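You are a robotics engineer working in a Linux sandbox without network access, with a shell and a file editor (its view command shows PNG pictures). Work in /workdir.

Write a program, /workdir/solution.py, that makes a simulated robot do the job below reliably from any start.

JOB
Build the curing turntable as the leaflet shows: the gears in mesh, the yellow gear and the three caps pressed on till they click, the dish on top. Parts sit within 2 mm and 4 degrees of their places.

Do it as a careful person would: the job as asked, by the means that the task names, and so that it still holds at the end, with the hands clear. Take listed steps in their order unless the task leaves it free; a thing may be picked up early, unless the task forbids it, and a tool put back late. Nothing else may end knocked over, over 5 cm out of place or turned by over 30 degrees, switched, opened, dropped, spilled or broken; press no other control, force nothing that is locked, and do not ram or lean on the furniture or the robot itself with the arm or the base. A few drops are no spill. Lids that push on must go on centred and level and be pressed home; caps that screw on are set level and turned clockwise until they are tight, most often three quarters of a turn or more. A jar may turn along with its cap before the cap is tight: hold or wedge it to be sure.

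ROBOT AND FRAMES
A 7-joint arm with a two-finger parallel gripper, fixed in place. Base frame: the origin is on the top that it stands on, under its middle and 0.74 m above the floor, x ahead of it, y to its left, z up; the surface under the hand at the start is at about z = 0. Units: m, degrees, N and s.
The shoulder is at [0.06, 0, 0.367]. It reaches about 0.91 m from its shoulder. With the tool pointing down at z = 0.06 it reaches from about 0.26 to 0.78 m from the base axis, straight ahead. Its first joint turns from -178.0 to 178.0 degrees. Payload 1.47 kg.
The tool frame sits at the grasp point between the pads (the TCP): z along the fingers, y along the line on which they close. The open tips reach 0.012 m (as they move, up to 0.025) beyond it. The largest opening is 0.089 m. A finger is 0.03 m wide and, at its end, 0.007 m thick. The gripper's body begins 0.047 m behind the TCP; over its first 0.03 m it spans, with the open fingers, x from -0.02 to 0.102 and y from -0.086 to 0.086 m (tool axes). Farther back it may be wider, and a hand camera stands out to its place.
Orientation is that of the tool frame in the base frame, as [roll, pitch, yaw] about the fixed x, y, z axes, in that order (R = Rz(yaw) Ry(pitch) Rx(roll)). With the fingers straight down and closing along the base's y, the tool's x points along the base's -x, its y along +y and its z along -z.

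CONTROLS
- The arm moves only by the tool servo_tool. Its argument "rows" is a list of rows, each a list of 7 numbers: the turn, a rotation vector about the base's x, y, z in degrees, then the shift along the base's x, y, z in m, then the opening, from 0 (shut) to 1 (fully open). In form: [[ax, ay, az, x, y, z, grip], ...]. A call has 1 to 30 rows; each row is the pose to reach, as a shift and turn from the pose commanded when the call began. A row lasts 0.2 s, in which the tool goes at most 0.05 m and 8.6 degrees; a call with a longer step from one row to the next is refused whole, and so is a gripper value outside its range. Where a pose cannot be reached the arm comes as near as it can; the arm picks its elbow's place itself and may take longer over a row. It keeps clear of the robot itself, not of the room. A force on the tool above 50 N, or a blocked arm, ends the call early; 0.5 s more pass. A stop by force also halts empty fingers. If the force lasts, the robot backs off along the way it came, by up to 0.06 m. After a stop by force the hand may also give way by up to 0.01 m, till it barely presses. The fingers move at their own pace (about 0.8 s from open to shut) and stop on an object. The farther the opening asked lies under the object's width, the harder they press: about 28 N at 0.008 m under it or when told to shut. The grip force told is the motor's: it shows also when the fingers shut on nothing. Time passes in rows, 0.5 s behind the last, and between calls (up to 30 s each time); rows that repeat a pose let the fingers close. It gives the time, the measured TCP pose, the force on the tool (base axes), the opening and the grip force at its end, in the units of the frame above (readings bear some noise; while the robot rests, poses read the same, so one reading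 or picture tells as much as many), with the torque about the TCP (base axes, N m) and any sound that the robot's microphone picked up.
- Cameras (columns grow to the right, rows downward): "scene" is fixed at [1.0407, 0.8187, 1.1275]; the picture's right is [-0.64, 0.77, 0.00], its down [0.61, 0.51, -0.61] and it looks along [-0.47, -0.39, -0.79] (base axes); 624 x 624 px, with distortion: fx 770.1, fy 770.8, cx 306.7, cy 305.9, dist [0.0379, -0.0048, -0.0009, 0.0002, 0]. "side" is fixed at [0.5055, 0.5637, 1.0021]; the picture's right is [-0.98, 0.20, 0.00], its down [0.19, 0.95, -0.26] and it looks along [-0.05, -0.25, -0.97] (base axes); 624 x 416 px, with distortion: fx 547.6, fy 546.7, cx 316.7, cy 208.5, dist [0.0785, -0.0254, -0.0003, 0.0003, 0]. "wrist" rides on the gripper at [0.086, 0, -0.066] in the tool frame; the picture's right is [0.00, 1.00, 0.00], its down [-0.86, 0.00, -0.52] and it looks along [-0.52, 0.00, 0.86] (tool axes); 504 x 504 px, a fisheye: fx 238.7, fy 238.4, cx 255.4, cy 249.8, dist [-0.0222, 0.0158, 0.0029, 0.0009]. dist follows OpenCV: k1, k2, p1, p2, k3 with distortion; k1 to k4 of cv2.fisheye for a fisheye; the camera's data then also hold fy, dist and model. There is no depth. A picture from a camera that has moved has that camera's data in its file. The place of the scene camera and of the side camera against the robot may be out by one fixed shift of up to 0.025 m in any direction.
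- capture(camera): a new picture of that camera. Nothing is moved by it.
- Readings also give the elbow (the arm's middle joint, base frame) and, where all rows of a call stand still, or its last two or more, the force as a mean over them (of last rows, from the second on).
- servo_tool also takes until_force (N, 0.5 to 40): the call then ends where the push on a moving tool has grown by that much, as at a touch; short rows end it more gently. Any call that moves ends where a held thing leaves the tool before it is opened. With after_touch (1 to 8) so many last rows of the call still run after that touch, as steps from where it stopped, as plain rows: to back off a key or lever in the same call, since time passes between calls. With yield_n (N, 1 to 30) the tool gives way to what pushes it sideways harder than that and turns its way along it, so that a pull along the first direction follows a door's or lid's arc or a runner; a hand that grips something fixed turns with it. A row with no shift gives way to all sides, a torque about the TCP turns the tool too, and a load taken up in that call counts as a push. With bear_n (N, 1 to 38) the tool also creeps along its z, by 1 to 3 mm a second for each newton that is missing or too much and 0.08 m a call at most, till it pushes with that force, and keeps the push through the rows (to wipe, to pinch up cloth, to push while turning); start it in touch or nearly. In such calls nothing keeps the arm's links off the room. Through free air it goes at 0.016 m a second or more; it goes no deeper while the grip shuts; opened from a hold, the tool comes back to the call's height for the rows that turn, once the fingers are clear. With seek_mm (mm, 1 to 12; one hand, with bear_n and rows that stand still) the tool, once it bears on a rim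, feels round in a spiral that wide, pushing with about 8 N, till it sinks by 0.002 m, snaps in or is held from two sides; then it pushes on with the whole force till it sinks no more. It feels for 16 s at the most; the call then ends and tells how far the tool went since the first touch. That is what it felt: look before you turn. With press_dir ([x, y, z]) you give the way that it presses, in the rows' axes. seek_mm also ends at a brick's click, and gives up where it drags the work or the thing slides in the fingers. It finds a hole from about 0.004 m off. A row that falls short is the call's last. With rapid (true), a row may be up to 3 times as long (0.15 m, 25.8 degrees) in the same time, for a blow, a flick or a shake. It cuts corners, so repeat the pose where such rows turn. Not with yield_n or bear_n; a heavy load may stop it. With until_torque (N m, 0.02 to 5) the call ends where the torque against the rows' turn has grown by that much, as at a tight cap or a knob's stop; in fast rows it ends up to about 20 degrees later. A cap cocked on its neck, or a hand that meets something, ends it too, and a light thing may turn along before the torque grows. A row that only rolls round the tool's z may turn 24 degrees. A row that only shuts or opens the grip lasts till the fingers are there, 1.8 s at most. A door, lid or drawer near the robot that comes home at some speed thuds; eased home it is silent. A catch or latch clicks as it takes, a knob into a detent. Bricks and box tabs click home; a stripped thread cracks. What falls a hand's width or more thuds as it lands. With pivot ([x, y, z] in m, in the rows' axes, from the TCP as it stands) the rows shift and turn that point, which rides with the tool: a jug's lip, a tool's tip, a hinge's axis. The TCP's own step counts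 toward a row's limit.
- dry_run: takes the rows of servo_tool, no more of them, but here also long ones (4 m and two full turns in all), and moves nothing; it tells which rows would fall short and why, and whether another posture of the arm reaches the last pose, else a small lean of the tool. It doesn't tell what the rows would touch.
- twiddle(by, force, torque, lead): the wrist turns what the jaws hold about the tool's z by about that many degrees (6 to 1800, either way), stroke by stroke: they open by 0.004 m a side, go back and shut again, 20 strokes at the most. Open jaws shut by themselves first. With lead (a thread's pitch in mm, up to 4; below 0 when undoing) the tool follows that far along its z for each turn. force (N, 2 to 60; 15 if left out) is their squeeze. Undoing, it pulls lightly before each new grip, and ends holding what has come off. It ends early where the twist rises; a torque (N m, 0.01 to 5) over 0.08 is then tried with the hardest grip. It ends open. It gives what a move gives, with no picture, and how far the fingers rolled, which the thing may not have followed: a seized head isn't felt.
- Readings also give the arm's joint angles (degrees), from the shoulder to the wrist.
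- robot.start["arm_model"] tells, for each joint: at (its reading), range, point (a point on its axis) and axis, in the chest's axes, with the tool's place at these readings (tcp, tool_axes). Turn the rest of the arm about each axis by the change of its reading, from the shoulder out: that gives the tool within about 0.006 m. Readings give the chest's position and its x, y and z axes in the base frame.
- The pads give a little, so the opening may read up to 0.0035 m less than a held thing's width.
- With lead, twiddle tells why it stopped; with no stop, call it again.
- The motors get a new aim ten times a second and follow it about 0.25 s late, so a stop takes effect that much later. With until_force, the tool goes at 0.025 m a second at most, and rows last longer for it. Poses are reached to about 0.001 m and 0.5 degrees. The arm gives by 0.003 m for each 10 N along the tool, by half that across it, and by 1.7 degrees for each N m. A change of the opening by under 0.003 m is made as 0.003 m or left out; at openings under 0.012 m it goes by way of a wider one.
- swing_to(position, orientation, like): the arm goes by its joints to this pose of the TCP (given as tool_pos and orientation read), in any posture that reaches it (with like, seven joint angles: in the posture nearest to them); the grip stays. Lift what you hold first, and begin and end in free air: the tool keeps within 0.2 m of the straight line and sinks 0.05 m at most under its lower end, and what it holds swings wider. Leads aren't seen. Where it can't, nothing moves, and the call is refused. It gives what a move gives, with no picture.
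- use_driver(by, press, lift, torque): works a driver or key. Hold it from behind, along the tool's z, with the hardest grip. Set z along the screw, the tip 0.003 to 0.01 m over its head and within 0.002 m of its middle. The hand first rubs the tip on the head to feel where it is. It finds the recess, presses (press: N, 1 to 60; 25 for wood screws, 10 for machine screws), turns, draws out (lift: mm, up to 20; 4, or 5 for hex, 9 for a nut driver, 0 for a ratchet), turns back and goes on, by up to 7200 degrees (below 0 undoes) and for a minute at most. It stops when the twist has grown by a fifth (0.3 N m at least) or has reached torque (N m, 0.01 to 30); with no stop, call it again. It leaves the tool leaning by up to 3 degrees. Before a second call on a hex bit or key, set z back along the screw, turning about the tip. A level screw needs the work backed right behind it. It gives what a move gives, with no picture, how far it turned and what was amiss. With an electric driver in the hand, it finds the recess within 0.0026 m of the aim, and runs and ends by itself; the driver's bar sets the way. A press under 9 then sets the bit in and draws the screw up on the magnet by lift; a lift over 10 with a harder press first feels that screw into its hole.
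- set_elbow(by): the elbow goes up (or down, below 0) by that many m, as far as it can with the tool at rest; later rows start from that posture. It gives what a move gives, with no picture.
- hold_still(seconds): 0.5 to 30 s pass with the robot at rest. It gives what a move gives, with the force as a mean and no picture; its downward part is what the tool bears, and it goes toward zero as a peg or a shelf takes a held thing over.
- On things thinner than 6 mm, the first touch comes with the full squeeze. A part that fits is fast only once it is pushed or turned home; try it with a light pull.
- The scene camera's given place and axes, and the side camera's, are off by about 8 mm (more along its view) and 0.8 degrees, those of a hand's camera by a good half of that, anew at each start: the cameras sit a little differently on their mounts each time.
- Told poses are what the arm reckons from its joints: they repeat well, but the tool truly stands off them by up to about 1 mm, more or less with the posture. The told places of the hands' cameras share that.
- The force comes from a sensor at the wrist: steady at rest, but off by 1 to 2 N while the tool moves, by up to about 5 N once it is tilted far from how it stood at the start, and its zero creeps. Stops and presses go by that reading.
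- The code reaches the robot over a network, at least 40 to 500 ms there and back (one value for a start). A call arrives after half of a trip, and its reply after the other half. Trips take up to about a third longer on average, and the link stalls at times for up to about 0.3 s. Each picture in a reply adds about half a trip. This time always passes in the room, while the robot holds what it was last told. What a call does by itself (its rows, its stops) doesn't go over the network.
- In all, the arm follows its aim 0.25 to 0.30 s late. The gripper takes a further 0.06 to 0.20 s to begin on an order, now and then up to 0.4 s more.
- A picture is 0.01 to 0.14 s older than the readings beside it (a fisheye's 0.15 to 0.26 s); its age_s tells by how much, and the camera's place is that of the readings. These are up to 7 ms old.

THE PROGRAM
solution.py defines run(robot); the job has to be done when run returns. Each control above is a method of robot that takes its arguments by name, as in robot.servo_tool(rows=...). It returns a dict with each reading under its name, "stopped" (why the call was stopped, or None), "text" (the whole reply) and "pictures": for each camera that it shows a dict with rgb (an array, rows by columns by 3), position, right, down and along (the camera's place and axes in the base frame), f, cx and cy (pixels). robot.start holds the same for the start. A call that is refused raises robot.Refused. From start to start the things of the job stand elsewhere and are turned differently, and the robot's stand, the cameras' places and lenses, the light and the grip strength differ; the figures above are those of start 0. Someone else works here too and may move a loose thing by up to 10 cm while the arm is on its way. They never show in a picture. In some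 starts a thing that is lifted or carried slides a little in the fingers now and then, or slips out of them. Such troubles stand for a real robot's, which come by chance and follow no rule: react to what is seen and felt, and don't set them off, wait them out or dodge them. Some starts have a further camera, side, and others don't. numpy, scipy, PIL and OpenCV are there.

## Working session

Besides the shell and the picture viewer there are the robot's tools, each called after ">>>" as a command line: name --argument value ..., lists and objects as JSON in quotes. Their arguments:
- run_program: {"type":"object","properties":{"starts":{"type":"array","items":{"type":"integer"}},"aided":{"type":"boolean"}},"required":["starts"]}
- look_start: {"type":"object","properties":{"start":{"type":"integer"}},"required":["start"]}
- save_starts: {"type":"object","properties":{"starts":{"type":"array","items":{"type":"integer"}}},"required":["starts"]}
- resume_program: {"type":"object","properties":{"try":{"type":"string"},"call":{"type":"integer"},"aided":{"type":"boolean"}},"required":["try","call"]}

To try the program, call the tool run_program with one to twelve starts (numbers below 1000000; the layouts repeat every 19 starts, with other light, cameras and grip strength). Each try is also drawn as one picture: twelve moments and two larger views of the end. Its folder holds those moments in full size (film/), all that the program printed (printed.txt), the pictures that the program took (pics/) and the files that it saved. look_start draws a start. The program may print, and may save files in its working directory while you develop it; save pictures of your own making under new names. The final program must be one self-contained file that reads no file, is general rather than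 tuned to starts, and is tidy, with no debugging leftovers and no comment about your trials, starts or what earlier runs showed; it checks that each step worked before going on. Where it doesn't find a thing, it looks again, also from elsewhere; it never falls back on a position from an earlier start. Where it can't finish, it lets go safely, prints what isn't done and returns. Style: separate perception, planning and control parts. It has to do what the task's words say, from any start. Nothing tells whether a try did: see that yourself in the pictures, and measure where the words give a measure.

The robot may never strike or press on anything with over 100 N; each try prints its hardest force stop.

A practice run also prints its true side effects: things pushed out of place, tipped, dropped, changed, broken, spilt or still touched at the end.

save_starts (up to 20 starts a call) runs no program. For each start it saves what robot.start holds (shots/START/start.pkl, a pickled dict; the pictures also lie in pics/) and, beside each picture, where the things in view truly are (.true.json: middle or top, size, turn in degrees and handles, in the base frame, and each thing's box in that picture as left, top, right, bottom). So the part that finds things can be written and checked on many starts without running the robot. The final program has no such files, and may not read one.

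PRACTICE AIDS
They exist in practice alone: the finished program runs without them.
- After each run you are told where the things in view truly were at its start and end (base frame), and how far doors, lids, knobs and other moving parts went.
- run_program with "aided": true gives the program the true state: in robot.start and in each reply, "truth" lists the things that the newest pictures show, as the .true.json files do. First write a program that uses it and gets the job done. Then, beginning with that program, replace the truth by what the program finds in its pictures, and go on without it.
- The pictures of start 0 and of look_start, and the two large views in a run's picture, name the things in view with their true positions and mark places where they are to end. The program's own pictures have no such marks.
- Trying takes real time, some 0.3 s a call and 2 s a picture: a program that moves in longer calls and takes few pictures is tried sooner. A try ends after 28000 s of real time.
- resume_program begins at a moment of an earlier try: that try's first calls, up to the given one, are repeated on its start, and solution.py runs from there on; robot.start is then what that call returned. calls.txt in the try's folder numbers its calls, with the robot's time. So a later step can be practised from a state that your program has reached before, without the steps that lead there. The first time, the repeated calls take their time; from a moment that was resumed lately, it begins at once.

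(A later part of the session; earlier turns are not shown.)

>>> run_program --starts '[3,5,6,8,9,13]' --aided true

```text
start 3: the program ran to its end; ended at 58 s after 43 calls; force stops 0; side effects: none; picture: runs/006_start3/film.png
truly, at the start (base frame, m): turntable base middle [0.253, -0.409, 0.047], turned 14.0 degrees; orange idler gear middle [0.388, -0.341, 0.016], turned -49.0 degrees; orange idler gear middle [0.305, -0.257, 0.017], turned -132.0 degrees; orange idler gear middle [0.422, -0.141, 0.009], turned 131.0 degrees; blue ring gear middle [0.211, -0.588, 0.025], turned 91.0 degrees; white drip dish middle [0.207, -0.238, 0.02], turned 91.0 degrees; yellow drive gear middle [0.335, -0.522, 0.017], turned 91.0 degrees; white axle cap middle [0.401, -0.477, 0.007], turned -87.0 degrees; white axle cap middle [0.336, -0.618, 0.014], turned 91.0 degrees; white axle cap middle [0.149, -0.663, 0.014], turned -105.0 degrees; turntable leaflet middle [-0.01, -0.58, 0.133], turned 90.0 degrees
truly, at the end (base frame, m): turntable base middle [0.253, -0.409, 0.047], turned 14.0 degrees; orange idler gear middle [0.388, -0.341, 0.016], turned -49.0 degrees; orange idler gear middle [0.305, -0.257, 0.017], turned -132.0 degrees; orange idler gear middle [0.422, -0.141, 0.009], turned 131.0 degrees; blue ring gear middle [0.211, -0.588, 0.025], turned 91.0 degrees; white drip dish middle [0.207, -0.238, 0.02], turned 91.0 degrees; yellow drive gear middle [0.335, -0.522, 0.017], turned 91.0 degrees; white axle cap middle [0.401, -0.477, 0.007], turned -87.0 degrees; white axle cap middle [0.336, -0.618, 0.014], turned 91.0 degrees; white axle cap middle [0.149, -0.663, 0.014], turned -105.0 degrees; turntable leaflet middle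 [-0.01, -0.58, 0.133], turned 90.0 degrees; turntable kit board middle [0.249, -0.412, 0.004], turned 91.0 degrees; sanding block middle [0.19, -0.95, 0.125], turned 90.0 degrees; wax tin middle [0.05, -0.94, 0.122], turned 90.0 degrees; felt pad middle [-0.07, -0.94, 0.128], turned 90.0 degrees; oak board middle [0.35, -0.99, 0.125], turned 90.0 degrees
end 57.5 [ 144.7 -633.4  134.9] aim [ 145.  -633.3  135. ] [-179.9, 0.0, -32.4] F [ 0.1 -0.   0.2] T [0.01, 0.0, 0.01] w 0.0887 0.1 j [-82, 46, -1, 82, 1, 52, -50] []

start 5: the program ran to its end; ended at 47 s after 37 calls; force stops 0; side effects: none; picture: runs/006_start5/film.png
truly, at the start (base frame, m): turntable base middle [0.247, -0.33, 0.047], turned 97.0 degrees; orange idler gear middle [0.402, -0.231, 0.017], turned 18.0 degrees; orange idler gear middle [0.28, -0.035, 0.017], turned 76.0 degrees; orange idler gear middle [0.368, -0.125, 0.017], turned -159.0 degrees; blue ring gear middle [0.24, -0.484, 0.025], turned 93.0 degrees; white drip dish middle [0.223, -0.135, 0.02], turned 93.0 degrees; yellow drive gear middle [0.352, -0.355, 0.017], turned 169.0 degrees; white axle cap middle [0.341, -0.304, 0.014], turned 80.0 degrees; white axle cap middle [0.401, -0.333, 0.014], turned -160.0 degrees; white axle cap middle [0.413, -0.669, 0.006], turned -4.0 degrees; turntable leaflet middle [0.007, -0.452, 0.133], turned 91.0 degrees; turntable kit board middle [0.271, -0.308, 0.004], turned 93.0 degrees
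truly, at the end (base frame, m): turntable base middle [0.247, -0.33, 0.047], turned 97.0 degrees; orange idler gear middle [0.402, -0.231, 0.017], turned 18.0 degrees; orange idler gear middle [0.28, -0.035, 0.017], turned 76.0 degrees; orange idler gear middle [0.368, -0.125, 0.017], turned -159.0 degrees; blue ring gear middle [0.24, -0.484, 0.025], turned 93.0 degrees; white drip dish middle [0.223, -0.135, 0.02], turned 93.0 degrees; yellow drive gear middle [0.352, -0.355, 0.017], turned 169.0 degrees; white axle cap middle [0.341, -0.304, 0.014], turned 80.0 degrees; white axle cap middle [0.401, -0.333, 0.014], turned -160.0 degrees; white axle cap middle [0.413, -0.669, 0.006], turned -4.0 degrees; turntable kit board middle [0.271, -0.308, 0.004], turned 93.0 degrees; oak board middle [0.35, -0.89, 0.125], turned 90.0 degrees; sanding block middle [0.19, -0.85, 0.125], turned 90.0 degrees; turntable leaflet middle [0.007, -0.452, 0.133], turned 91.0 degrees; wax tin middle [0.05, -0.84, 0.122], turned 90.0 degrees
end 46.3 [ 358.6 -566.1  135.3] aim [ 358.7 -566.   135. ] [-180.0, 0.1, -12.2] F [-0.4  0.1 -0.1] T [0.01, -0.05, 0.0] w 0.089 0.0 j [-62, 46, 0, 83, 0, 52, -50] []

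start 6: the program ran to its end; ended at 59 s after 43 calls; force stops 0; side effects: none; picture: runs/006_start6/film.png
truly, at the start (base frame, m): turntable base middle [0.413, 0.304, 0.047], turned 6.0 degrees; orange idler gear middle [0.31, 0.363, 0.017], turned 178.0 degrees; orange idler gear middle [0.214, 0.404, 0.017], turned 42.0 degrees; orange idler gear middle [0.147, 0.404, 0.017], turned 176.0 degrees; blue ring gear middle [0.59, 0.223, 0.025], turned 178.0 degrees; white drip dish middle [0.24, 0.235, 0.02], turned 178.0 degrees; yellow drive gear middle [0.488, 0.408, 0.015], turned 25.0 degrees; white axle cap middle [0.579, 0.348, 0.014], turned 178.0 degrees; white axle cap middle [0.625, 0.347, 0.014], turned 178.0 degrees; white axle cap middle [0.748, 0.399, 0.006], turned -46.0 degrees
truly, at the end (base frame, m): turntable base middle [0.413, 0.304, 0.047], turned 6.0 degrees; orange idler gear middle [0.31, 0.363, 0.017], turned 178.0 degrees; orange idler gear middle [0.214, 0.404, 0.017], turned 42.0 degrees; orange idler gear middle [0.147, 0.404, 0.017], turned 176.0 degrees; blue ring gear middle [0.59, 0.223, 0.025], turned 178.0 degrees; white drip dish middle [0.24, 0.235, 0.02], turned 178.0 degrees; yellow drive gear middle [0.488, 0.408, 0.015], turned 25.0 degrees; white axle cap middle [0.579, 0.348, 0.014], turned 178.0 degrees; white axle cap middle [0.625, 0.347, 0.014], turned 178.0 degrees; white axle cap middle [0.748, 0.399, 0.006], turned -46.0 degrees; turntable kit board middle [0.417, 0.269, 0.004], turned 178.0 degrees; turntable leaflet middle [0.599, -0.013, 0.133], turned -179.0 degrees; sanding block middle [0.95, 0.19, 0.125], turned -180.0 degrees; oak board middle [0.99, 0.35, 0.125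], turned -180.0 degrees; wax tin middle [0.94, 0.05, 0.122], turned -180.0 degrees
end 58.8 [613.8 321.1 135. ] aim [613.6 321.1 135. ] [180.0, 0.1, 79.9] F [-0.1  0.1 -0.2] T [-0.01, -0.01, 0.0] w 0.0888 0.0 j [29, 46, 2, 82, -2, 52, -49] []

start 8: the program ran to its end; ended at 58 s after 43 calls; force stops 0; side effects: none; picture: runs/006_start8/film.png
truly, at the start (base frame, m): turntable base middle [0.367, 0.24, 0.047], turned 179.0 degrees; orange idler gear middle [0.291, 0.361, 0.017], turned 101.0 degrees; orange idler gear middle [0.036, 0.389, 0.009], turned 98.0 degrees; orange idler gear middle [0.129, 0.407, 0.015], turned -23.0 degrees; blue ring gear middle [0.541, 0.217, 0.025], turned 179.0 degrees; white drip dish middle [0.191, 0.223, 0.02], turned 179.0 degrees; yellow drive gear middle [0.382, 0.4, 0.016], turned 85.0 degrees; white axle cap middle [0.355, 0.341, 0.014], turned -161.0 degrees; white axle cap middle [0.458, 0.373, 0.014], turned -33.0 degrees; white axle cap middle [0.69, 0.302, 0.006], turned -12.0 degrees; turntable kit board middle [0.367, 0.26, 0.004], turned 179.0 degrees
truly, at the end (base frame, m): turntable base middle [0.367, 0.24, 0.047], turned 179.0 degrees; orange idler gear middle [0.291, 0.361, 0.017], turned 101.0 degrees; orange idler gear middle [0.036, 0.389, 0.009], turned 98.0 degrees; orange idler gear middle [0.129, 0.407, 0.015], turned -23.0 degrees; blue ring gear middle [0.541, 0.217, 0.025], turned 179.0 degrees; white drip dish middle [0.191, 0.223, 0.02], turned 179.0 degrees; yellow drive gear middle [0.382, 0.4, 0.016], turned 85.0 degrees; white axle cap middle [0.355, 0.341, 0.014], turned -161.0 degrees; white axle cap middle [0.458, 0.373, 0.014], turned -33.0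 degrees; white axle cap middle [0.69, 0.302, 0.006], turned -12.0 degrees; sanding block middle [0.9, 0.19, 0.125], turned -180.0 degrees; turntable kit board middle [0.367, 0.26, 0.004], turned 179.0 degrees; turntable leaflet middle [0.516, -0.004, 0.133], turned 178.0 degrees; oak board middle [0.94, 0.35, 0.125], turned -180.0 degrees; wax tin middle [0.89, 0.05, 0.122], turned -180.0 degrees; cell kit board middle [0.485, 0.223, -0.244], turned -180.0 degrees
end 57.5 [637.1 276.7 134.9] aim [637.1 276.7 135. ] [-179.9, 0.0, 75.6] F [ 0.1 -0.   0.5] T [0.01, 0.03, -0.01] w 0.0889 0.0 j [25, 46, 1, 82, 0, 52, -50] []

start 9: the program ran to its end; ended at 56 s after 43 calls; force stops 0; side effects: none; picture: runs/006_start9/film.png
truly, at the start (base frame, m): turntable base middle [0.339, -0.026, 0.047], turned 102.0 degrees; orange idler gear middle [0.409, 0.12, 0.017], turned -72.0 degrees; orange idler gear middle [0.25, 0.335, 0.009], turned -66.0 degrees; orange idler gear middle [0.32, 0.175, 0.017], turned -10.0 degrees; blue ring gear middle [0.47, -0.145, 0.025], turned 135.0 degrees; white drip dish middle [0.223, 0.102, 0.02], turned 135.0 degrees; yellow drive gear middle [0.481, 0.105, 0.014], turned -23.0 degrees; white axle cap middle [0.548, -0.046, 0.014], turned 135.0 degrees; white axle cap middle [0.433, 0.073, 0.014], turned 172.0 degrees; white axle cap middle [0.695, -0.139, 0.006], turned 0.0 degrees; turntable kit board middle [0.375, 0.007, 0.004], turned 135.0 degrees; turntable leaflet middle [0.299, -0.293, 0.133], turned 136.0 degrees
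truly, at the end (base frame, m): turntable base middle [0.339, -0.026, 0.047], turned 102.0 degrees; orange idler gear middle [0.409, 0.12, 0.017], turned -72.0 degrees; orange idler gear middle [0.25, 0.335, 0.009], turned -66.0 degrees; orange idler gear middle [0.32, 0.175, 0.017], turned -10.0 degrees; blue ring gear middle [0.47, -0.145, 0.025], turned 135.0 degrees; white drip dish middle [0.223, 0.102, 0.02], turned 135.0 degrees; yellow drive gear middle [0.481, 0.105, 0.014], turned -23.0 degrees; white axle cap middle [0.548, -0.046, 0.014], turned 135.0 degrees; white axle cap middle [0.433, 0.073, 0.014], turned 172.0 degrees; white axle cap middle [0.695, -0.139, 0.006], turned 0.0 degrees; oak board middle [0.841, -0.347, 0.125], turned 135.0 degrees; sanding block middle [0.7, -0.431, 0.125], turned 135.0 degrees; turntable kit board middle [0.375, 0.007, 0.004], turned 135.0 degrees; turntable leaflet middle [0.299, -0.293, 0.133], turned 136.0 degrees
end 55.5 [ 665.6 -132.8  134.9] aim [ 665.7 -132.6  135. ] [179.9, 0.2, 37.4] F [ 0.1 -0.2 -0. ] T [0.02, -0.01, 0.0] w 0.0888 0.0 j [-13, 42, 0, 90, -1, 49, -49] []

start 13: the program ran to its end; ended at 43 s after 37 calls; force stops 0; side effects: none; picture: runs/006_start13/film.png
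truly, at the start (base frame, m): turntable base middle [0.296, -0.322, 0.047], turned 88.0 degrees; orange idler gear middle [0.368, -0.222, 0.017], turned -59.0 degrees; orange idler gear middle [0.385, 0.03, 0.009], turned -148.0 degrees; orange idler gear middle [0.386, -0.161, 0.017], turned -146.0 degrees; blue ring gear middle [0.23, -0.485, 0.025], turned 90.0 degrees; white drip dish middle [0.23, -0.135, 0.02], turned 90.0 degrees; yellow drive gear middle [0.394, -0.352, 0.017], turned -90.0 degrees; white axle cap middle [0.355, -0.47, 0.014], turned 90.0 degrees; white axle cap middle [0.404, -0.308, 0.014], turned 46.0 degrees; white axle cap middle [0.355, -0.562, 0.014], turned 90.0 degrees; turntable kit board middle [0.27, -0.31, 0.004], turned 90.0 degrees
truly, at the end (base frame, m): turntable base middle [0.296, -0.322, 0.047], turned 88.0 degrees; orange idler gear middle [0.368, -0.222, 0.017], turned -59.0 degrees; orange idler gear middle [0.385, 0.03, 0.009], turned -148.0 degrees; orange idler gear middle [0.386, -0.161, 0.017], turned -146.0 degrees; blue ring gear middle [0.23, -0.485, 0.025], turned 90.0 degrees; white drip dish middle [0.23, -0.135, 0.02], turned 90.0 degrees; yellow drive gear middle [0.394, -0.352, 0.017], turned -90.0 degrees; white axle cap middle [0.355, -0.47, 0.014], turned 90.0 degrees; white axle cap middle [0.404, -0.308, 0.014], turned 46.0 degrees; white axle cap middle [0.355, -0.562, 0.014], turned 90.0 degrees; turntable kit board middle [0.27, -0.31, 0.004], turned 90.0 degrees; sanding block middle [0.19, -0.85, 0.125], turned 90.0 degrees; turntable leaflet middle [0.007, -0.416, 0.133], turned 86.0 degrees; oak board middle [0.35, -0.89, 0.125], turned 90.0 degrees; wax tin middle [0.05, -0.84, 0.122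], turned 90.0 degrees
end 43.2 [ 340.9 -535.7  134.8] aim [ 341.1 -535.4  135. ] [179.9, 0.1, -12.3] F [-0.  -0.1  0.2] T [0.01, 0.0, 0.0] w 0.0889 0.1 j [-63, 39, 1, 94, -1, 47, -49] []
```

```bash
cd /workdir && ls && wc -l src/* && cat src/00_head.py src/10_shapes.py
```

```text
all_src
cam.py
exp1.py
exp2.py
exp3.py
explib.py
g1.py
g2.py
g3.py
geo.py
lib.py
m1.png
m2.png
m4.pkl
mont.py
pics
pp.py
q.pkl
q2.pkl
room.py
runs
shots
solution.py
src
start0
  107 src/00_head.py
  196 src/10_shapes.py
  214 src/20_perception.py
   23 src/30_planning.py
  101 src/40_control.py
   15 src/dev.py
  656 total
"""Builds the curing turntable: drive gear, idlers, caps, ring gear, dish.

Lengths are in millimetres, angles in degrees and forces in newtons; only the
class Arm speaks metres to the robot.  Poses are 4 x 4 matrices.
"""
from dataclasses import dataclass, field

import cv2
import numpy as np
from scipy import ndimage
from scipy.spatial.transform import Rotation

UP = np.array([0.0, 0.0, 1.0])


class Failure(Exception):
    """A step did not work."""


# =============================================================================
# Geometry
# =============================================================================

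def frame(place=(0, 0, 0), turn=(0, 0, 0)):
    """The pose with this origin and this rotation vector."""
    pose = np.eye(4)
    pose[:3, :3] = Rotation.from_rotvec(np.array(turn, float), degrees=True).as_matrix()
    pose[:3, 3] = place
    return pose


def spin(angle):
    return frame(turn=(0, 0, angle))


def inv(pose):
    return np.linalg.inv(pose)


def apply(pose, points):
    return np.asarray(points) @ pose[:3, :3].T + pose[:3, 3]


def lifted(pose, height):
    return frame(height * UP) @ pose


def turn_between(a, b):
    """The rotation vector, in base axes, that takes pose a to pose b."""
    return Rotation.from_matrix(b[:3, :3] @ a[:3, :3].T).as_rotvec(degrees=True)


def unit(vectors):
    return vectors / (np.linalg.norm(vectors, axis=-1, keepdims=True) + 1e-12)


def wrap(angle, period=360.0):
    return (angle + period / 2) % period - period / 2


def along(angle):
    """Level unit vectors that point at these angles."""
    a = np.radians(angle)
    return np.stack([np.cos(a), np.sin(a), np.zeros_like(a)], -1)


def bearing(vector):
    return np.degrees(np.arctan2(vector[..., 1], vector[..., 0]))


def yaw_of(pose):
    return float(bearing(pose[:3, 0]))


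def tilt_of(pose):
    return float(np.degrees(np.arccos(np.clip(pose[2, 2], -1, 1))))


def level_gap(a, b):
    return float(np.linalg.norm(np.asarray(a)[:2] - np.asarray(b)[:2]))


def pointing(axis):
    """The least rotation that takes the z axis to this direction."""
    normal = np.cross(UP, axis)
    angle = np.degrees(np.arctan2(np.linalg.norm(normal), axis[2]))
    return frame(turn=angle * (unit(normal) if np.linalg.norm(normal) > 1e-9 else along(0.0)))


def tool_pose(place, heading, lean=0.0):
    """Fingers down, the camera's side towards heading, the tips leaning that way."""
    return frame(place, heading * UP) @ frame(turn=(0, -lean, 0)) @ frame(turn=(180, 0, 0))


# The hand, in the tool frame.
FULL_OPENING = 88.7
SHOULDER = np.array([60.0, 0.0, 367.0])
NOMINAL_MOUNT = frame((86.5, 0, -66.0), (0, -31.16, 0)) @ spin(90)


def tip_reach(opening):
    """How far the finger tips reach beyond the TCP; the linkage swings them."""
    return float(np.sqrt(55.0 ** 2 - (opening / 2 - 9.0) ** 2) - 30.0)


def azimuth(place):
    return float(bearing(np.asarray(place)[:2] - SHOULDER[:2]))


# =============================================================================
# Shapes of the kit and of the hand
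# =============================================================================
# A shape has its origin in the middle of its underside.  It tells which points
# are solid and lists its edges as rows of: point, tangent, outward direction,
# kind, weight.

OUTLINE, CREASE, BRIGHT, DARK = range(4)
BOARD_TOP = 8.0


def edge_rows(points, tangents, outward, kind, weight=1.0):
    rows = np.empty((len(points), 11))
    rows[:, 0:3], rows[:, 3:6], rows[:, 6:9] = points, tangents, outward
    rows[:, 9], rows[:, 10] = kind, weight
    return rows


def circle(radius, height, kind, centre=(0, 0), spacing=1.5, weight=1.0):
    angles = np.linspace(0, 360, int(2 * np.pi * radius / spacing), endpoint=False)
    out = along(angles)
    return edge_rows(radius * out + [*centre[:2], height], along(angles + 90), out, kind, weight)


def segment(a, b, kind, count, weight=1.0):
    a, b = np.array(a, float), np.array(b, float)
    shares = (np.arange(count)[:, None] + 0.5) / count
    return edge_rows(a + shares * (b - a), unit(b - a), 0, kind, weight)


def flanks(radius, low, high, eye, kind, centre=(0, 0), weight=1.0):
    """The two lines along which the eye sees a cylinder's side end."""
    offset = eye[:2] - centre[:2]
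    half = np.degrees(np.arccos(min(1.0, radius / (np.linalg.norm(offset) + 1e-9))))
    feet = [radius * along(bearing(offset) + side * half) + [*centre[:2], 0] for side in (1, -1)]
    count = max(3, int((high - low) / 2))
    return np.vstack([segment(foot + low * UP, foot + high * UP, kind, count, weight) for foot in feet])


def repeated(rows, count):
    """The edges copied round the z axis."""
    copies = []
    for angle in np.arange(count) * 360 / count:
        copy = rows.copy()
        copy[:, :9] = apply(spin(angle), rows[:, :9].reshape(-1, 3)).reshape(-1, 9)
        copies.append(copy)
    return np.vstack(copies)


def cylindrical(points):
    return np.hypot(points[..., 0], points[..., 1]), points[..., 2]


class Gear:
    radius, height, teeth = 17.3, 18.0, 12
    root, face, hub, roof = 11.9, 10.0, 8.0, 1.5
    stations, half_widths = (11.7, 14.3, 17.3), (1.5, 1.6, 0.6)

    def __init__(self, name, bore):
        self.name, self.bore = name, bore

    def solid(self, points):
        r, z = cylindrical(points)
        across = np.abs(r * np.radians(wrap(bearing(points), 360 / self.teeth)))
        taper = np.minimum(1, np.minimum(z, self.face - z) / self.roof)
        tooth = (r < self.radius) & (across < taper * np.interp(r, self.stations, self.half_widths))
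        return (z > 0) & (((z < self.face) & (tooth | (r < self.root))) | ((z < self.height) & (r < self.hub)))

    def edges(self, eye):
        tooth = []
        for side in (1, -1):
            corners = np.column_stack([self.stations, side * np.array(self.half_widths), np.zeros(3)])
            for z in (self.roof, self.face - self.roof):
                tooth += [segment(a + z * UP, b + z * UP, OUTLINE, 2) for a, b in zip(corners, corners[1:])]
            tooth += [segment(c + self.roof * UP, c + (self.face - self.roof) * UP, OUTLINE, 3) for c in corners[1:]]
        return np.vstack([repeated(np.vstack(tooth), self.teeth),
                          circle(self.root, 0, OUTLINE), circle(self.root, self.face, OUTLINE),
                          circle(self.hub, self.height, BRIGHT, spacing=1.0),
                          circle(self.bore, self.height, DARK, spacing=0.7)])


class Cap:
    name, radius, height = "cap", 7.0, 11.0

    def solid(self, points):
        r, z = cylindrical(points)
        return (r < self.radius) & (z > 0) & (z < self.height)

    def edges(self, eye):
        return np.vstack([circle(self.radius, self.height, CREASE, spacing=1.0),
                          circle(self.radius, 0, CREASE, spacing=1.0),
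                          flanks(self.radius, 1, self.height - 1, eye, OUTLINE)])


class Ring:
    name, radius, height, teeth = "ring", 54.0, 33.0, 36
    inner, face = 49.0, 10.0
    stations, half_widths = (43.0, 48.0), (0.7, 2.4)

    def solid(self, points):
        r, z = cylindrical(points)
        across = np.abs(r * np.radians(wrap(bearing(points), 360 / self.teeth)))
        tooth = (r > self.stations[0]) & (across < np.interp(r, self.stations, self.half_widths))
        band = (z < self.face) & (tooth | (r > self.stations[1]))
        return (z > 0) & (r < self.radius) & (band | ((z < self.height) & (r > self.inner)))

    def edges(self, eye):
        tooth = []
        for side in (1, -1):
            tip, foot = np.column_stack([self.stations, side * np.array(self.half_widths), np.zeros(2)])
            tooth += [segment(tip + z * UP, foot + z * UP, OUTLINE, 2) for z in (0, self.face)]
            tooth.append(segment(tip, tip + self.face * UP, OUTLINE, 2))
        return np.vstack([repeated(np.vstack(tooth), self.teeth),
                          circle(self.radius, self.height, OUTLINE, spacing=3),
                          circle(self.inner, self.height, DARK, spacing=3),
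                          circle(self.radius, 0, OUTLINE, spacing=3),
                          flanks(self.radius, 2, self.height - 2, eye, OUTLINE)])


class Dish:
    name, radius, height = "dish", 57.2, 23.0
    inner, underside, floor, spigot = 54.0, 5.0, 8.0, 48.0

    def solid(self, points):
        r, z = cylindrical(points)
        wall = (r > self.inner) & (z < self.height)
        return ((r < self.radius) & (z > self.underside) & (wall | (z < self.floor))
                | (r < self.spigot) & (z > 0) & (z < self.floor))

    def edges(self, eye):
        return np.vstack([circle(self.radius, self.height, CREASE, spacing=3),
                          circle(self.inner, self.height, DARK, spacing=3),
                          circle(self.radius, self.underside, OUTLINE, spacing=3, weight=0.5),
                          flanks(self.radius, self.underside + 2, self.height - 2, eye, OUTLINE)])


class Base:
    """The motor box.  Axle 0 is the drive shaft, axles 1 to 3 carry the idlers."""
    name, radius, height = "base", 83.5, 77.0
    half, deck, seat, bevel = 59.0, 51.0, 52.5, 2.0
    axles = np.vstack([np.zeros(3), 30.0 * along(np.array([90.0, 210.0, 330.0]))])
    axle_radii, axle_tops, collars = (2.3, 2.9, 2.9, 2.9), (68.3, 77.0, 77.0, 77.0), (5.0, 6.0, 6.0, 6.0)

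    def solid(self, points):
        z = points[..., 2]
        inside = (np.abs(points[..., :2]).max(-1) < self.half - 0.3 * self.bevel) & (z < self.deck - 0.3 * self.bevel)
        for axle, radius, top in zip(self.axles, self.axle_radii, self.axle_tops):
            inside |= (cylindrical(points - axle)[0] < radius) & (z < top)
        return inside & (z > 0)

    def edges(self, eye):
        rows = []
        core = self.half - self.bevel
        for angle in range(0, 360, 90):
            out, side = along(float(angle)), along(angle + 90.0)
            for middle, run, span, hint in (
                    (core * out + (self.deck - self.bevel) * UP, side, core - 3, out + UP),
                    (core * out + self.bevel * UP, side, core - 3, out - UP),
                    (core * (out + side) + self.deck / 2 * UP, UP, self.deck / 2 - 4, out + side)):
                normal = unit(np.cross(run, eye - middle))
                normal *= np.sign(normal @ hint)
                if normal @ unit(hint) > 0.72:
                    middle = middle + self.bevel * normal
                    rows.append(segment(middle - span * run, middle + span * run, CREASE, int(span / 2), 0.5))
        for axle, radius, top, collar in zip(self.axles, self.axle_radii, self.axle_tops, self.collars):
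            rows.append(circle(collar, self.seat, BRIGHT, axle, spacing=1.2))
            rows.append(flanks(radius, self.seat + 3, top - 2, eye, CREASE, axle, weight=0.4))
        return np.vstack(rows)


BASE, RING, DISH, CAP = Base(), Ring(), Dish(), Cap()
DRIVE, IDLER = Gear("drive gear", 2.65), Gear("idler", 3.2)


@dataclass(eq=False)
class Part:
    shape: object
    pose: np.ndarray

    @property
    def middle(self):
        return apply(self.pose, self.shape.height / 2 * UP)


def hand_boxes(opening):
    """Boxes (low corner, high corner) that enclose the hand, in the tool frame."""
    tip, face = tip_reach(opening), opening / 2
    boxes = [((-22, -face - 44, -80), (104, face + 44, -47)), ((-45, -60, -260), (104, 60, -80))]
    for half_x, inside, outside, low, high in ((15.2, 0, 7.2, -20, 0), (15.5, 0, 12, -38, -20),
                                               (17, 0, 25, -50, -38), (19, -6, 43, -72, -50)):
        for side in (1, -1):
            y = sorted([side * (face + inside), side * (face + outside)])
            boxes.append(((-half_x, y[0], tip + low), (half_x, y[1], tip + high)))
    return np.array(boxes, float)
```

```bash
cd /workdir && cat src/20_perception.py src/30_planning.py src/40_control.py src/dev.py
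```

```text
# =============================================================================
# Perception: cameras and model fitting
# =============================================================================

def told_camera(picture):
    pose = frame(np.array(picture["position"]) * 1000)
    axes = np.column_stack([picture["right"], picture["down"], picture["along"]])
    pose[:3, :3] = Rotation.from_matrix(axes).as_matrix()
    return pose


class Mount:
    """Where the wrist camera truly sits in the tool frame."""

    def __init__(self):
        self.pose = NOMINAL_MOUNT.copy()


class View:
    """A picture and the camera that took it; mount is None for a fixed camera."""

    def __init__(self, picture, mount=None, opening=FULL_OPENING):
        self.rgb = np.asarray(picture["rgb"], np.float32)
        self.lens = picture
        self.mount, self.opening = mount, opening
        self.told = told_camera(picture)
        self.tool = self.told @ inv(NOMINAL_MOUNT)

    @property
    def camera(self):
        return self.told if self.mount is None else self.tool @ self.mount.pose

    @property
    def eye(self):
        return self.camera[:3, 3]

    def pixels(self, local):
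        """Where points given in the camera's axes show in the picture."""
        k = np.r_[self.lens.get("dist", ()), np.zeros(5)]
        x, y, z = np.moveaxis(local, -1, 0)
        if self.lens.get("model") == "fisheye":
            r = np.hypot(x, y) + 1e-9
            angle = np.arctan2(r, z)
            gain = angle * np.polyval([k[3], k[2], k[1], k[0], 1], angle ** 2) / r
            x, y = x * gain, y * gain
        else:
            x, y = (np.clip(v / np.maximum(z, 1e-3), -1.2, 1.2) for v in (x, y))
            r2 = x * x + y * y
            gain = np.polyval([k[4], k[1], k[0], 1], r2)
            x, y = (x * gain + 2 * k[2] * x * y + k[3] * (r2 + 2 * x * x),
                    y * gain + k[2] * (r2 + 2 * y * y) + 2 * k[3] * x * y)
        f = self.lens["f"]
        return np.stack([self.lens["cx"] + f * x, self.lens["cy"] + self.lens.get("fy", f) * y], -1)

    def project(self, points):
        return self.pixels(apply(inv(self.camera), points))

    def sample(self, pixels, image=None, method=cv2.INTER_LINEAR):
        """Colours at a two-dimensional array of pixel places."""
        return cv2.remap(self.rgb if image is None else image, pixels.astype(np.float32), None, method,
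                         borderMode=cv2.BORDER_REPLICATE)

    def sees(self, points, margin=6):
        """Which points lie in the picture and are not behind the hand."""
        pixels = self.project(points)
        size = np.array(self.rgb.shape[1::-1])
        seen = np.all((pixels > margin) & (pixels < size - margin), axis=-1)
        if self.mount is None:
            return seen
        seen &= np.linalg.norm(pixels - size / 2, axis=-1) < 0.54 * size[0] - margin
        eye = self.mount.pose[:3, 3]
        with np.errstate(divide="ignore", invalid="ignore"):
            slopes = 1 / (apply(inv(self.tool), points) - eye)
            boxes = hand_boxes(self.opening)[2:] + [[-0.5, -0.5, 0], [0.5, 0.5, 0.5]]
            for box in [*boxes, np.array([(-30, -62, -90), (34, 62, -46)])]:
                a, b = (box[0] - eye) * slopes, (box[1] - eye) * slopes
                enter, leave = np.minimum(a, b).max(-1), np.maximum(a, b).min(-1)
                seen &= ~((enter < leave) & (enter < 1) & (leave > 0))
        return seen


def blocked(part, points, eye, beyond=False, step=0.6):
    """Which sight lines from the eye to the points (or on beyond them) meet the part."""
    to_local = inv(part.pose)
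    points, eye = apply(to_local, points), apply(to_local, eye)
    shape = part.shape
    rays = unit(points - eye)
    size = np.hypot(shape.radius, shape.height / 2)
    offset = shape.height / 2 * UP - eye
    nearest = rays @ offset
    chord = np.sqrt(np.maximum(size ** 2 - offset @ offset + nearest ** 2, 0))
    end = nearest + chord
    if not beyond:
        end = np.minimum(end, np.linalg.norm(points - eye, axis=1) - 0.4)
    near = (chord > 0) & (end > nearest - chord)
    hit = np.zeros(len(points), bool)
    if near.any():
        depths = end[near, None] - np.arange(0, (end - nearest + chord)[near].max(), step)
        hit[near] = shape.solid((eye + depths[..., None] * rays[near, None]).astype(np.float32)).any(1)
    return hit


def visible_edges(part, view, others):
    """The part's edges that this view shows, in the part's own frame."""
    eye = view.eye
    rows = part.shape.edges(apply(inv(part.pose), eye))
    rows = rows[view.sees(apply(part.pose, rows[:, :3]))]
    points = apply(part.pose, rows[:, :3])
    across = np.cross(rows[:, 3:6] @ part.pose[:3, :3].T, unit(points - eye))
    keep = np.linalg.norm(across, axis=1) > 0.3
    across = unit(across)
    outline = rows[:, 9] == OUTLINE
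    sides = [[blocked(part, (points + gap * side * across)[outline], eye, beyond=True) for side in (1, -1)]
             for gap in (0.35, 0.9)]
    keep[outline] &= (sides[0][0] != sides[0][1]) & (sides[1][0] == sides[0][0]) & (sides[1][1] == sides[0][1])
    nudged = points + 0.5 * unit(eye - points)
    keep[~outline] &= ~(blocked(part, (nudged + 0.15 * across)[~outline], eye)
                        & blocked(part, (nudged - 0.15 * across)[~outline], eye))
    for other in others:
        if other is not part:
            for side in (1, -1):
                keep[keep] = ~blocked(other, (points + 0.6 * side * across)[keep], eye, step=1.2)
    return rows[keep]


def find_edges(view, part, rows, window):
    """Search across each edge.  Gives the pixels found, their normals and their contrast."""
    points = apply(part.pose, rows[:, :3])
    pixels = view.project(points)
    tangents = unit(view.project(apply(part.pose, rows[:, :3] + 0.1 * rows[:, 3:6])) - pixels)
    normals = tangents[:, ::-1] * [1, -1]
    outward = view.project(apply(part.pose, rows[:, :3] + 0.1 * rows[:, 6:9])) - pixels
    normals *= np.where((outward * normals).sum(1) < 0, -1, 1)[:, None]
    offsets = np.arange(-window - 1.5, window + 1.51, 0.25)
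    lines = pixels[:, None] + offsets[:, None] * normals[:, None]
    profile = sum(view.sample(lines + shift * tangents[:, None], method=cv2.INTER_CUBIC)
                  for shift in (-0.6, 0, 0.6)) / 3
    slope = 4 * ndimage.gaussian_filter1d(profile, 2.0, axis=1, order=1)
    kind = rows[:, 9:10]
    contrast = np.where(kind == BRIGHT, -slope.mean(-1),
                        np.where(kind == DARK, slope.mean(-1), np.sqrt((slope ** 2).mean(-1))))
    peak = (contrast[:, 1:-1] >= contrast[:, :-2]) & (contrast[:, 1:-1] > contrast[:, 2:])
    peak &= np.abs(offsets[1:-1]) <= window + 0.01
    merit = np.where(peak, np.sqrt(np.maximum(contrast[:, 1:-1], 0)), 0) * np.exp(-0.5 * (offsets[1:-1] / window) ** 2)
    index, best = np.arange(len(rows)), merit.argmax(1)
    before, top, after = (contrast[index, best + k] for k in range(3))
    fine = np.clip(0.5 * (before - after) / np.minimum(before - 2 * top + after, -1e-6), -1, 1)
    found = pixels + (offsets[best + 1] + 0.25 * fine)[:, None] * normals
    return found, normals, np.where(merit[index, best] > 0, top, 0)


@dataclass
class Fit:
    """How well a part's edges agree with the pictures."""
    support: float = 0.0
    count: int = 0
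    spread: np.ndarray = field(default_factory=lambda: np.full(6, np.inf))


def nudge(pose, change, pivot=(0, 0, 0)):
    """Shift and turn a pose along its own axes, about a point of its own."""
    return pose @ frame(pivot) @ frame(change[:3], change[3:]) @ frame(-np.array(pivot, float))


def fit(views, free, others=(), windows=(4, 2.5, 1.5, 1.5), mount_slack=None):
    """Move parts until their edges lie on those in the views.

    free maps each part to the shifts and turns (six standard deviations, along
    its own axes) that it may make.  With mount_slack the camera's mount is
    fitted as well.  Gives a Fit for each part.
    """
    parts = list(free)
    slack = np.concatenate([np.array(free[part], float) for part in parts] + [mount_slack or np.zeros(6)])
    prior = 1 / np.maximum(slack, 1e-5) ** 2
    total = np.zeros(len(slack))
    for round_, window in enumerate(windows):
        if round_ == 0 or (round_ % 2 == 0 and window > 1.4):
            edges = [(view, k, visible_edges(part, view, [*parts, *others]))
                     for view in views for k, part in enumerate(parts)]
        matches = [(view, k, rows, *find_edges(view, parts[k], rows, window)) for view, k, rows in edges if len(rows)]
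        for _ in range(3):
            normal_matrix, gradient = np.diag(prior), -prior * total
            agree = np.zeros((len(parts), 2))
            for view, k, rows, found, normals, contrast in matches:
                jacobian, miss = edge_equations(view, parts[k], rows, found, normals)
                sure = rows[:, 10] * np.clip((contrast - 1.5) / 5, 0, 1)
                weight = sure / (1 + (miss / max(0.4, window / 3)) ** 2) / 0.8 ** 2
                columns = np.r_[6 * k:6 * k + 6, -6:0]
                normal_matrix[np.ix_(columns, columns)] += jacobian.T @ (weight[:, None] * jacobian)
                gradient[columns] += jacobian.T @ (weight * miss)
                agree[k] += (sure * (np.abs(miss) < 0.8)).sum(), rows[:, 10].sum()
            change = np.linalg.solve(normal_matrix, gradient)
            total += change
            for k, part in enumerate(parts):
                part.pose = nudge(part.pose, change[6 * k:6 * k + 6], part.shape.height / 2 * UP)
            if mount_slack:
                views[0].mount.pose = nudge(views[0].mount.pose, change[-6:])
    spread = np.sqrt(np.diag(np.linalg.inv(normal_matrix)))
    return {part: Fit(agree[k, 0] / max(agree[k, 1], 1), int(agree[k, 1]), spread[6 * k:6 * k + 6])
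            for k, part in enumerate(parts)}


def edge_equations(view, part, rows, found, normals):
    """How far each edge misses, and how that changes with the part's and the mount's pose."""
    to_camera = inv(view.camera) @ part.pose
    local = apply(to_camera, rows[:, :3])
    pixels = view.pixels(local)
    slope = np.stack([((view.pixels(local + 0.01 * axis) - pixels) * normals).sum(1) / 0.01 for axis in np.eye(3)], 1)
    own = slope @ to_camera[:3, :3]
    arms = rows[:, :3] - part.shape.height / 2 * UP
    jacobian = np.hstack([own, np.radians(np.cross(arms, own)), -slope, -np.radians(np.cross(local, slope))])
    return jacobian, ((found - pixels) * normals).sum(1)


# =============================================================================
# Planning
# =============================================================================

def posture(pose):
    """Rough elbow-up joint angles for a tool pose, and the reach left over."""
    upper, fore = 297.7, 351.2
    axis = pose[:3, 2]
    flange = pose[:3, 3] - 246.7 * axis
    turn = azimuth(flange)
    inward = -unit(along(turn) - axis * (axis @ along(turn)))
    wrist = flange + 76.0 * inward - SHOULDER
    out, up = wrist @ along(turn), wrist[2]
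    span = min(np.hypot(out, up), upper + fore - 1)
    first = np.arctan2(out, up) - np.arccos(np.clip((upper ** 2 + span ** 2 - fore ** 2) / (2 * upper * span), -1, 1))
    second = np.arctan2(out - upper * np.sin(first), up - upper * np.cos(first))
    shoulder = np.degrees(first) - 10.2
    elbow = np.degrees(second) + 12.75 - shoulder
    lean = np.degrees(np.arctan2(axis @ along(turn), -axis[2]))
    roll = np.degrees(np.arctan2(np.cross(-inward, pose[:3, 0]) @ axis, -inward @ pose[:3, 0]))
    return [turn, shoulder, 0, elbow, 0, 180 - shoulder - elbow - lean, roll], upper + fore - np.hypot(out, up)


# =============================================================================
# Control
# =============================================================================

class Arm:
    """Moves the hand and keeps track of the pose that it was last told to take."""

    ROWS = 30

    def __init__(self, robot):
        self.robot = robot
        self.reply = robot.start
        self.bias = np.zeros(3)
        self.biases = []
        self.heard = []
        self.opening = self.width
        self.learn_bias(self.reply["pictures"].get("wrist"))
        self.aim = self.pose

    @property
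    def told(self):
        pose = frame(np.array(self.reply["tool_pos"]) * 1000)
        pose[:3, :3] = Rotation.from_euler("xyz", self.reply["orientation"], degrees=True).as_matrix()
        return pose

    @property
    def pose(self):
        return frame(self.bias) @ self.told

    @property
    def width(self):
        return self.reply["width"] * 1000

    @property
    def force(self):
        return np.array(self.reply.get("mean force", self.reply["contact_force"]))

    def learn_bias(self, picture):
        """The camera's told place is steadier than the tool's: align the two."""
        if picture is not None:
            tool = told_camera(picture) @ inv(NOMINAL_MOUNT)
            self.biases.append(tool[:3, 3] - self.told[:3, 3])
            self.bias = np.median(self.biases, axis=0)

    def picture(self, camera):
        picture = self.robot.capture(camera=camera)["pictures"][camera]
        if camera == "wrist":
            self.learn_bias(picture)
        return picture

    def follow(self, poses, opening=None, **options):
        """One row for each pose.  Tells whether the last of them was reached."""
        if opening is not None:
            self.opening = opening
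        grip = float(np.clip(self.opening / FULL_OPENING, 0, 1))
        for first in range(0, len(poses), self.ROWS):
            batch = poses[first:first + self.ROWS]
            rows = [[*map(float, turn_between(self.aim, pose)),
                     *map(float, (pose[:3, 3] - self.aim[:3, 3]) / 1000), grip] for pose in batch]
            self.reply = self.robot.servo_tool(rows=rows, **options)
            if self.reply["stopped"] or "out of reach" in self.reply["text"]:
                self.aim = self.pose
                return False
            self.aim = batch[-1]
        return True

    def line(self, goal, step=30.0, turn_step=7.5, start=None):
        start = self.aim if start is None else start
        shift, turn = goal[:3, 3] - start[:3, 3], turn_between(start, goal)
        count = int(np.ceil(max(np.linalg.norm(shift) / step, np.linalg.norm(turn) / turn_step, 1)))
        poses = []
        for share in np.arange(1, count + 1) / count:
            pose = frame(turn=share * turn) @ start
            pose[:3, 3] = start[:3, 3] + share * shift
            poses.append(pose)
        return poses

    def move(self, goal, opening=None, step=30.0, rest=1, **options):
        return self.follow(self.line(goal, step) + [goal] * rest, opening, **options)

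    def grip(self, opening):
        return self.follow([self.aim] * 3, opening)

    def swing(self, goal):
        """Go by the joints to the goal, ending with the elbow up."""
        told = frame(-self.bias) @ goal
        self.reply = self.robot.swing_to(
            position=[float(v) for v in told[:3, 3] / 1000],
            orientation=[float(v) for v in Rotation.from_matrix(told[:3, :3]).as_euler("xyz", degrees=True)],
            like=[float(v) for v in posture(goal)[0]])
        self.aim = self.pose if self.reply["stopped"] else goal
        return not self.reply["stopped"]

    def travel(self, goal, height, opening=None):
        """Up to a free height, over to the goal and down to it."""
        if self.aim[2, 3] < height - 1:
            self.move(lifted(self.aim, height - self.aim[2, 3]), rest=0)
        self.swing(lifted(goal, max(0.0, height - goal[2, 3])))
        return self.move(goal, opening)


# ---- development only ----
import pickle as _pickle
_STD = ('clock','tool_pos','orientation','contact_force','wrist_torque','width','gripper_force','joint angles','elbow','chest position','chest axes',"joints allow a turn about the tool's z of",'mean force','stops so far','hardest press of base, trunk or arm so far')
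def show(arm, tag=''):
    l = arm.reply
    print(tag, l['clock'], np.round(arm.pose[:3,3],1), 'aim', np.round(arm.aim[:3,3],1), l['orientation'], 'F', np.round(arm.force,1), 'T', l['wrist_torque'], 'w', l['width'], l['gripper_force'], 'j', [round(x) for x in l['joint angles']], [x[:200] for x in l['text'].split('\n') if x.split(':')[0] not in _STD], flush=True)
LOG = []
def snap(arm, tag, cam='wrist'):
    p = arm.picture(cam)
    LOG.append(dict(tag=tag, pic=p, state={k: v for k, v in arm.reply.items() if k != 'pictures'}, aim=arm.aim.copy()))
    return p
def save():
    _pickle.dump(LOG, open('log.pkl', 'wb'))
```

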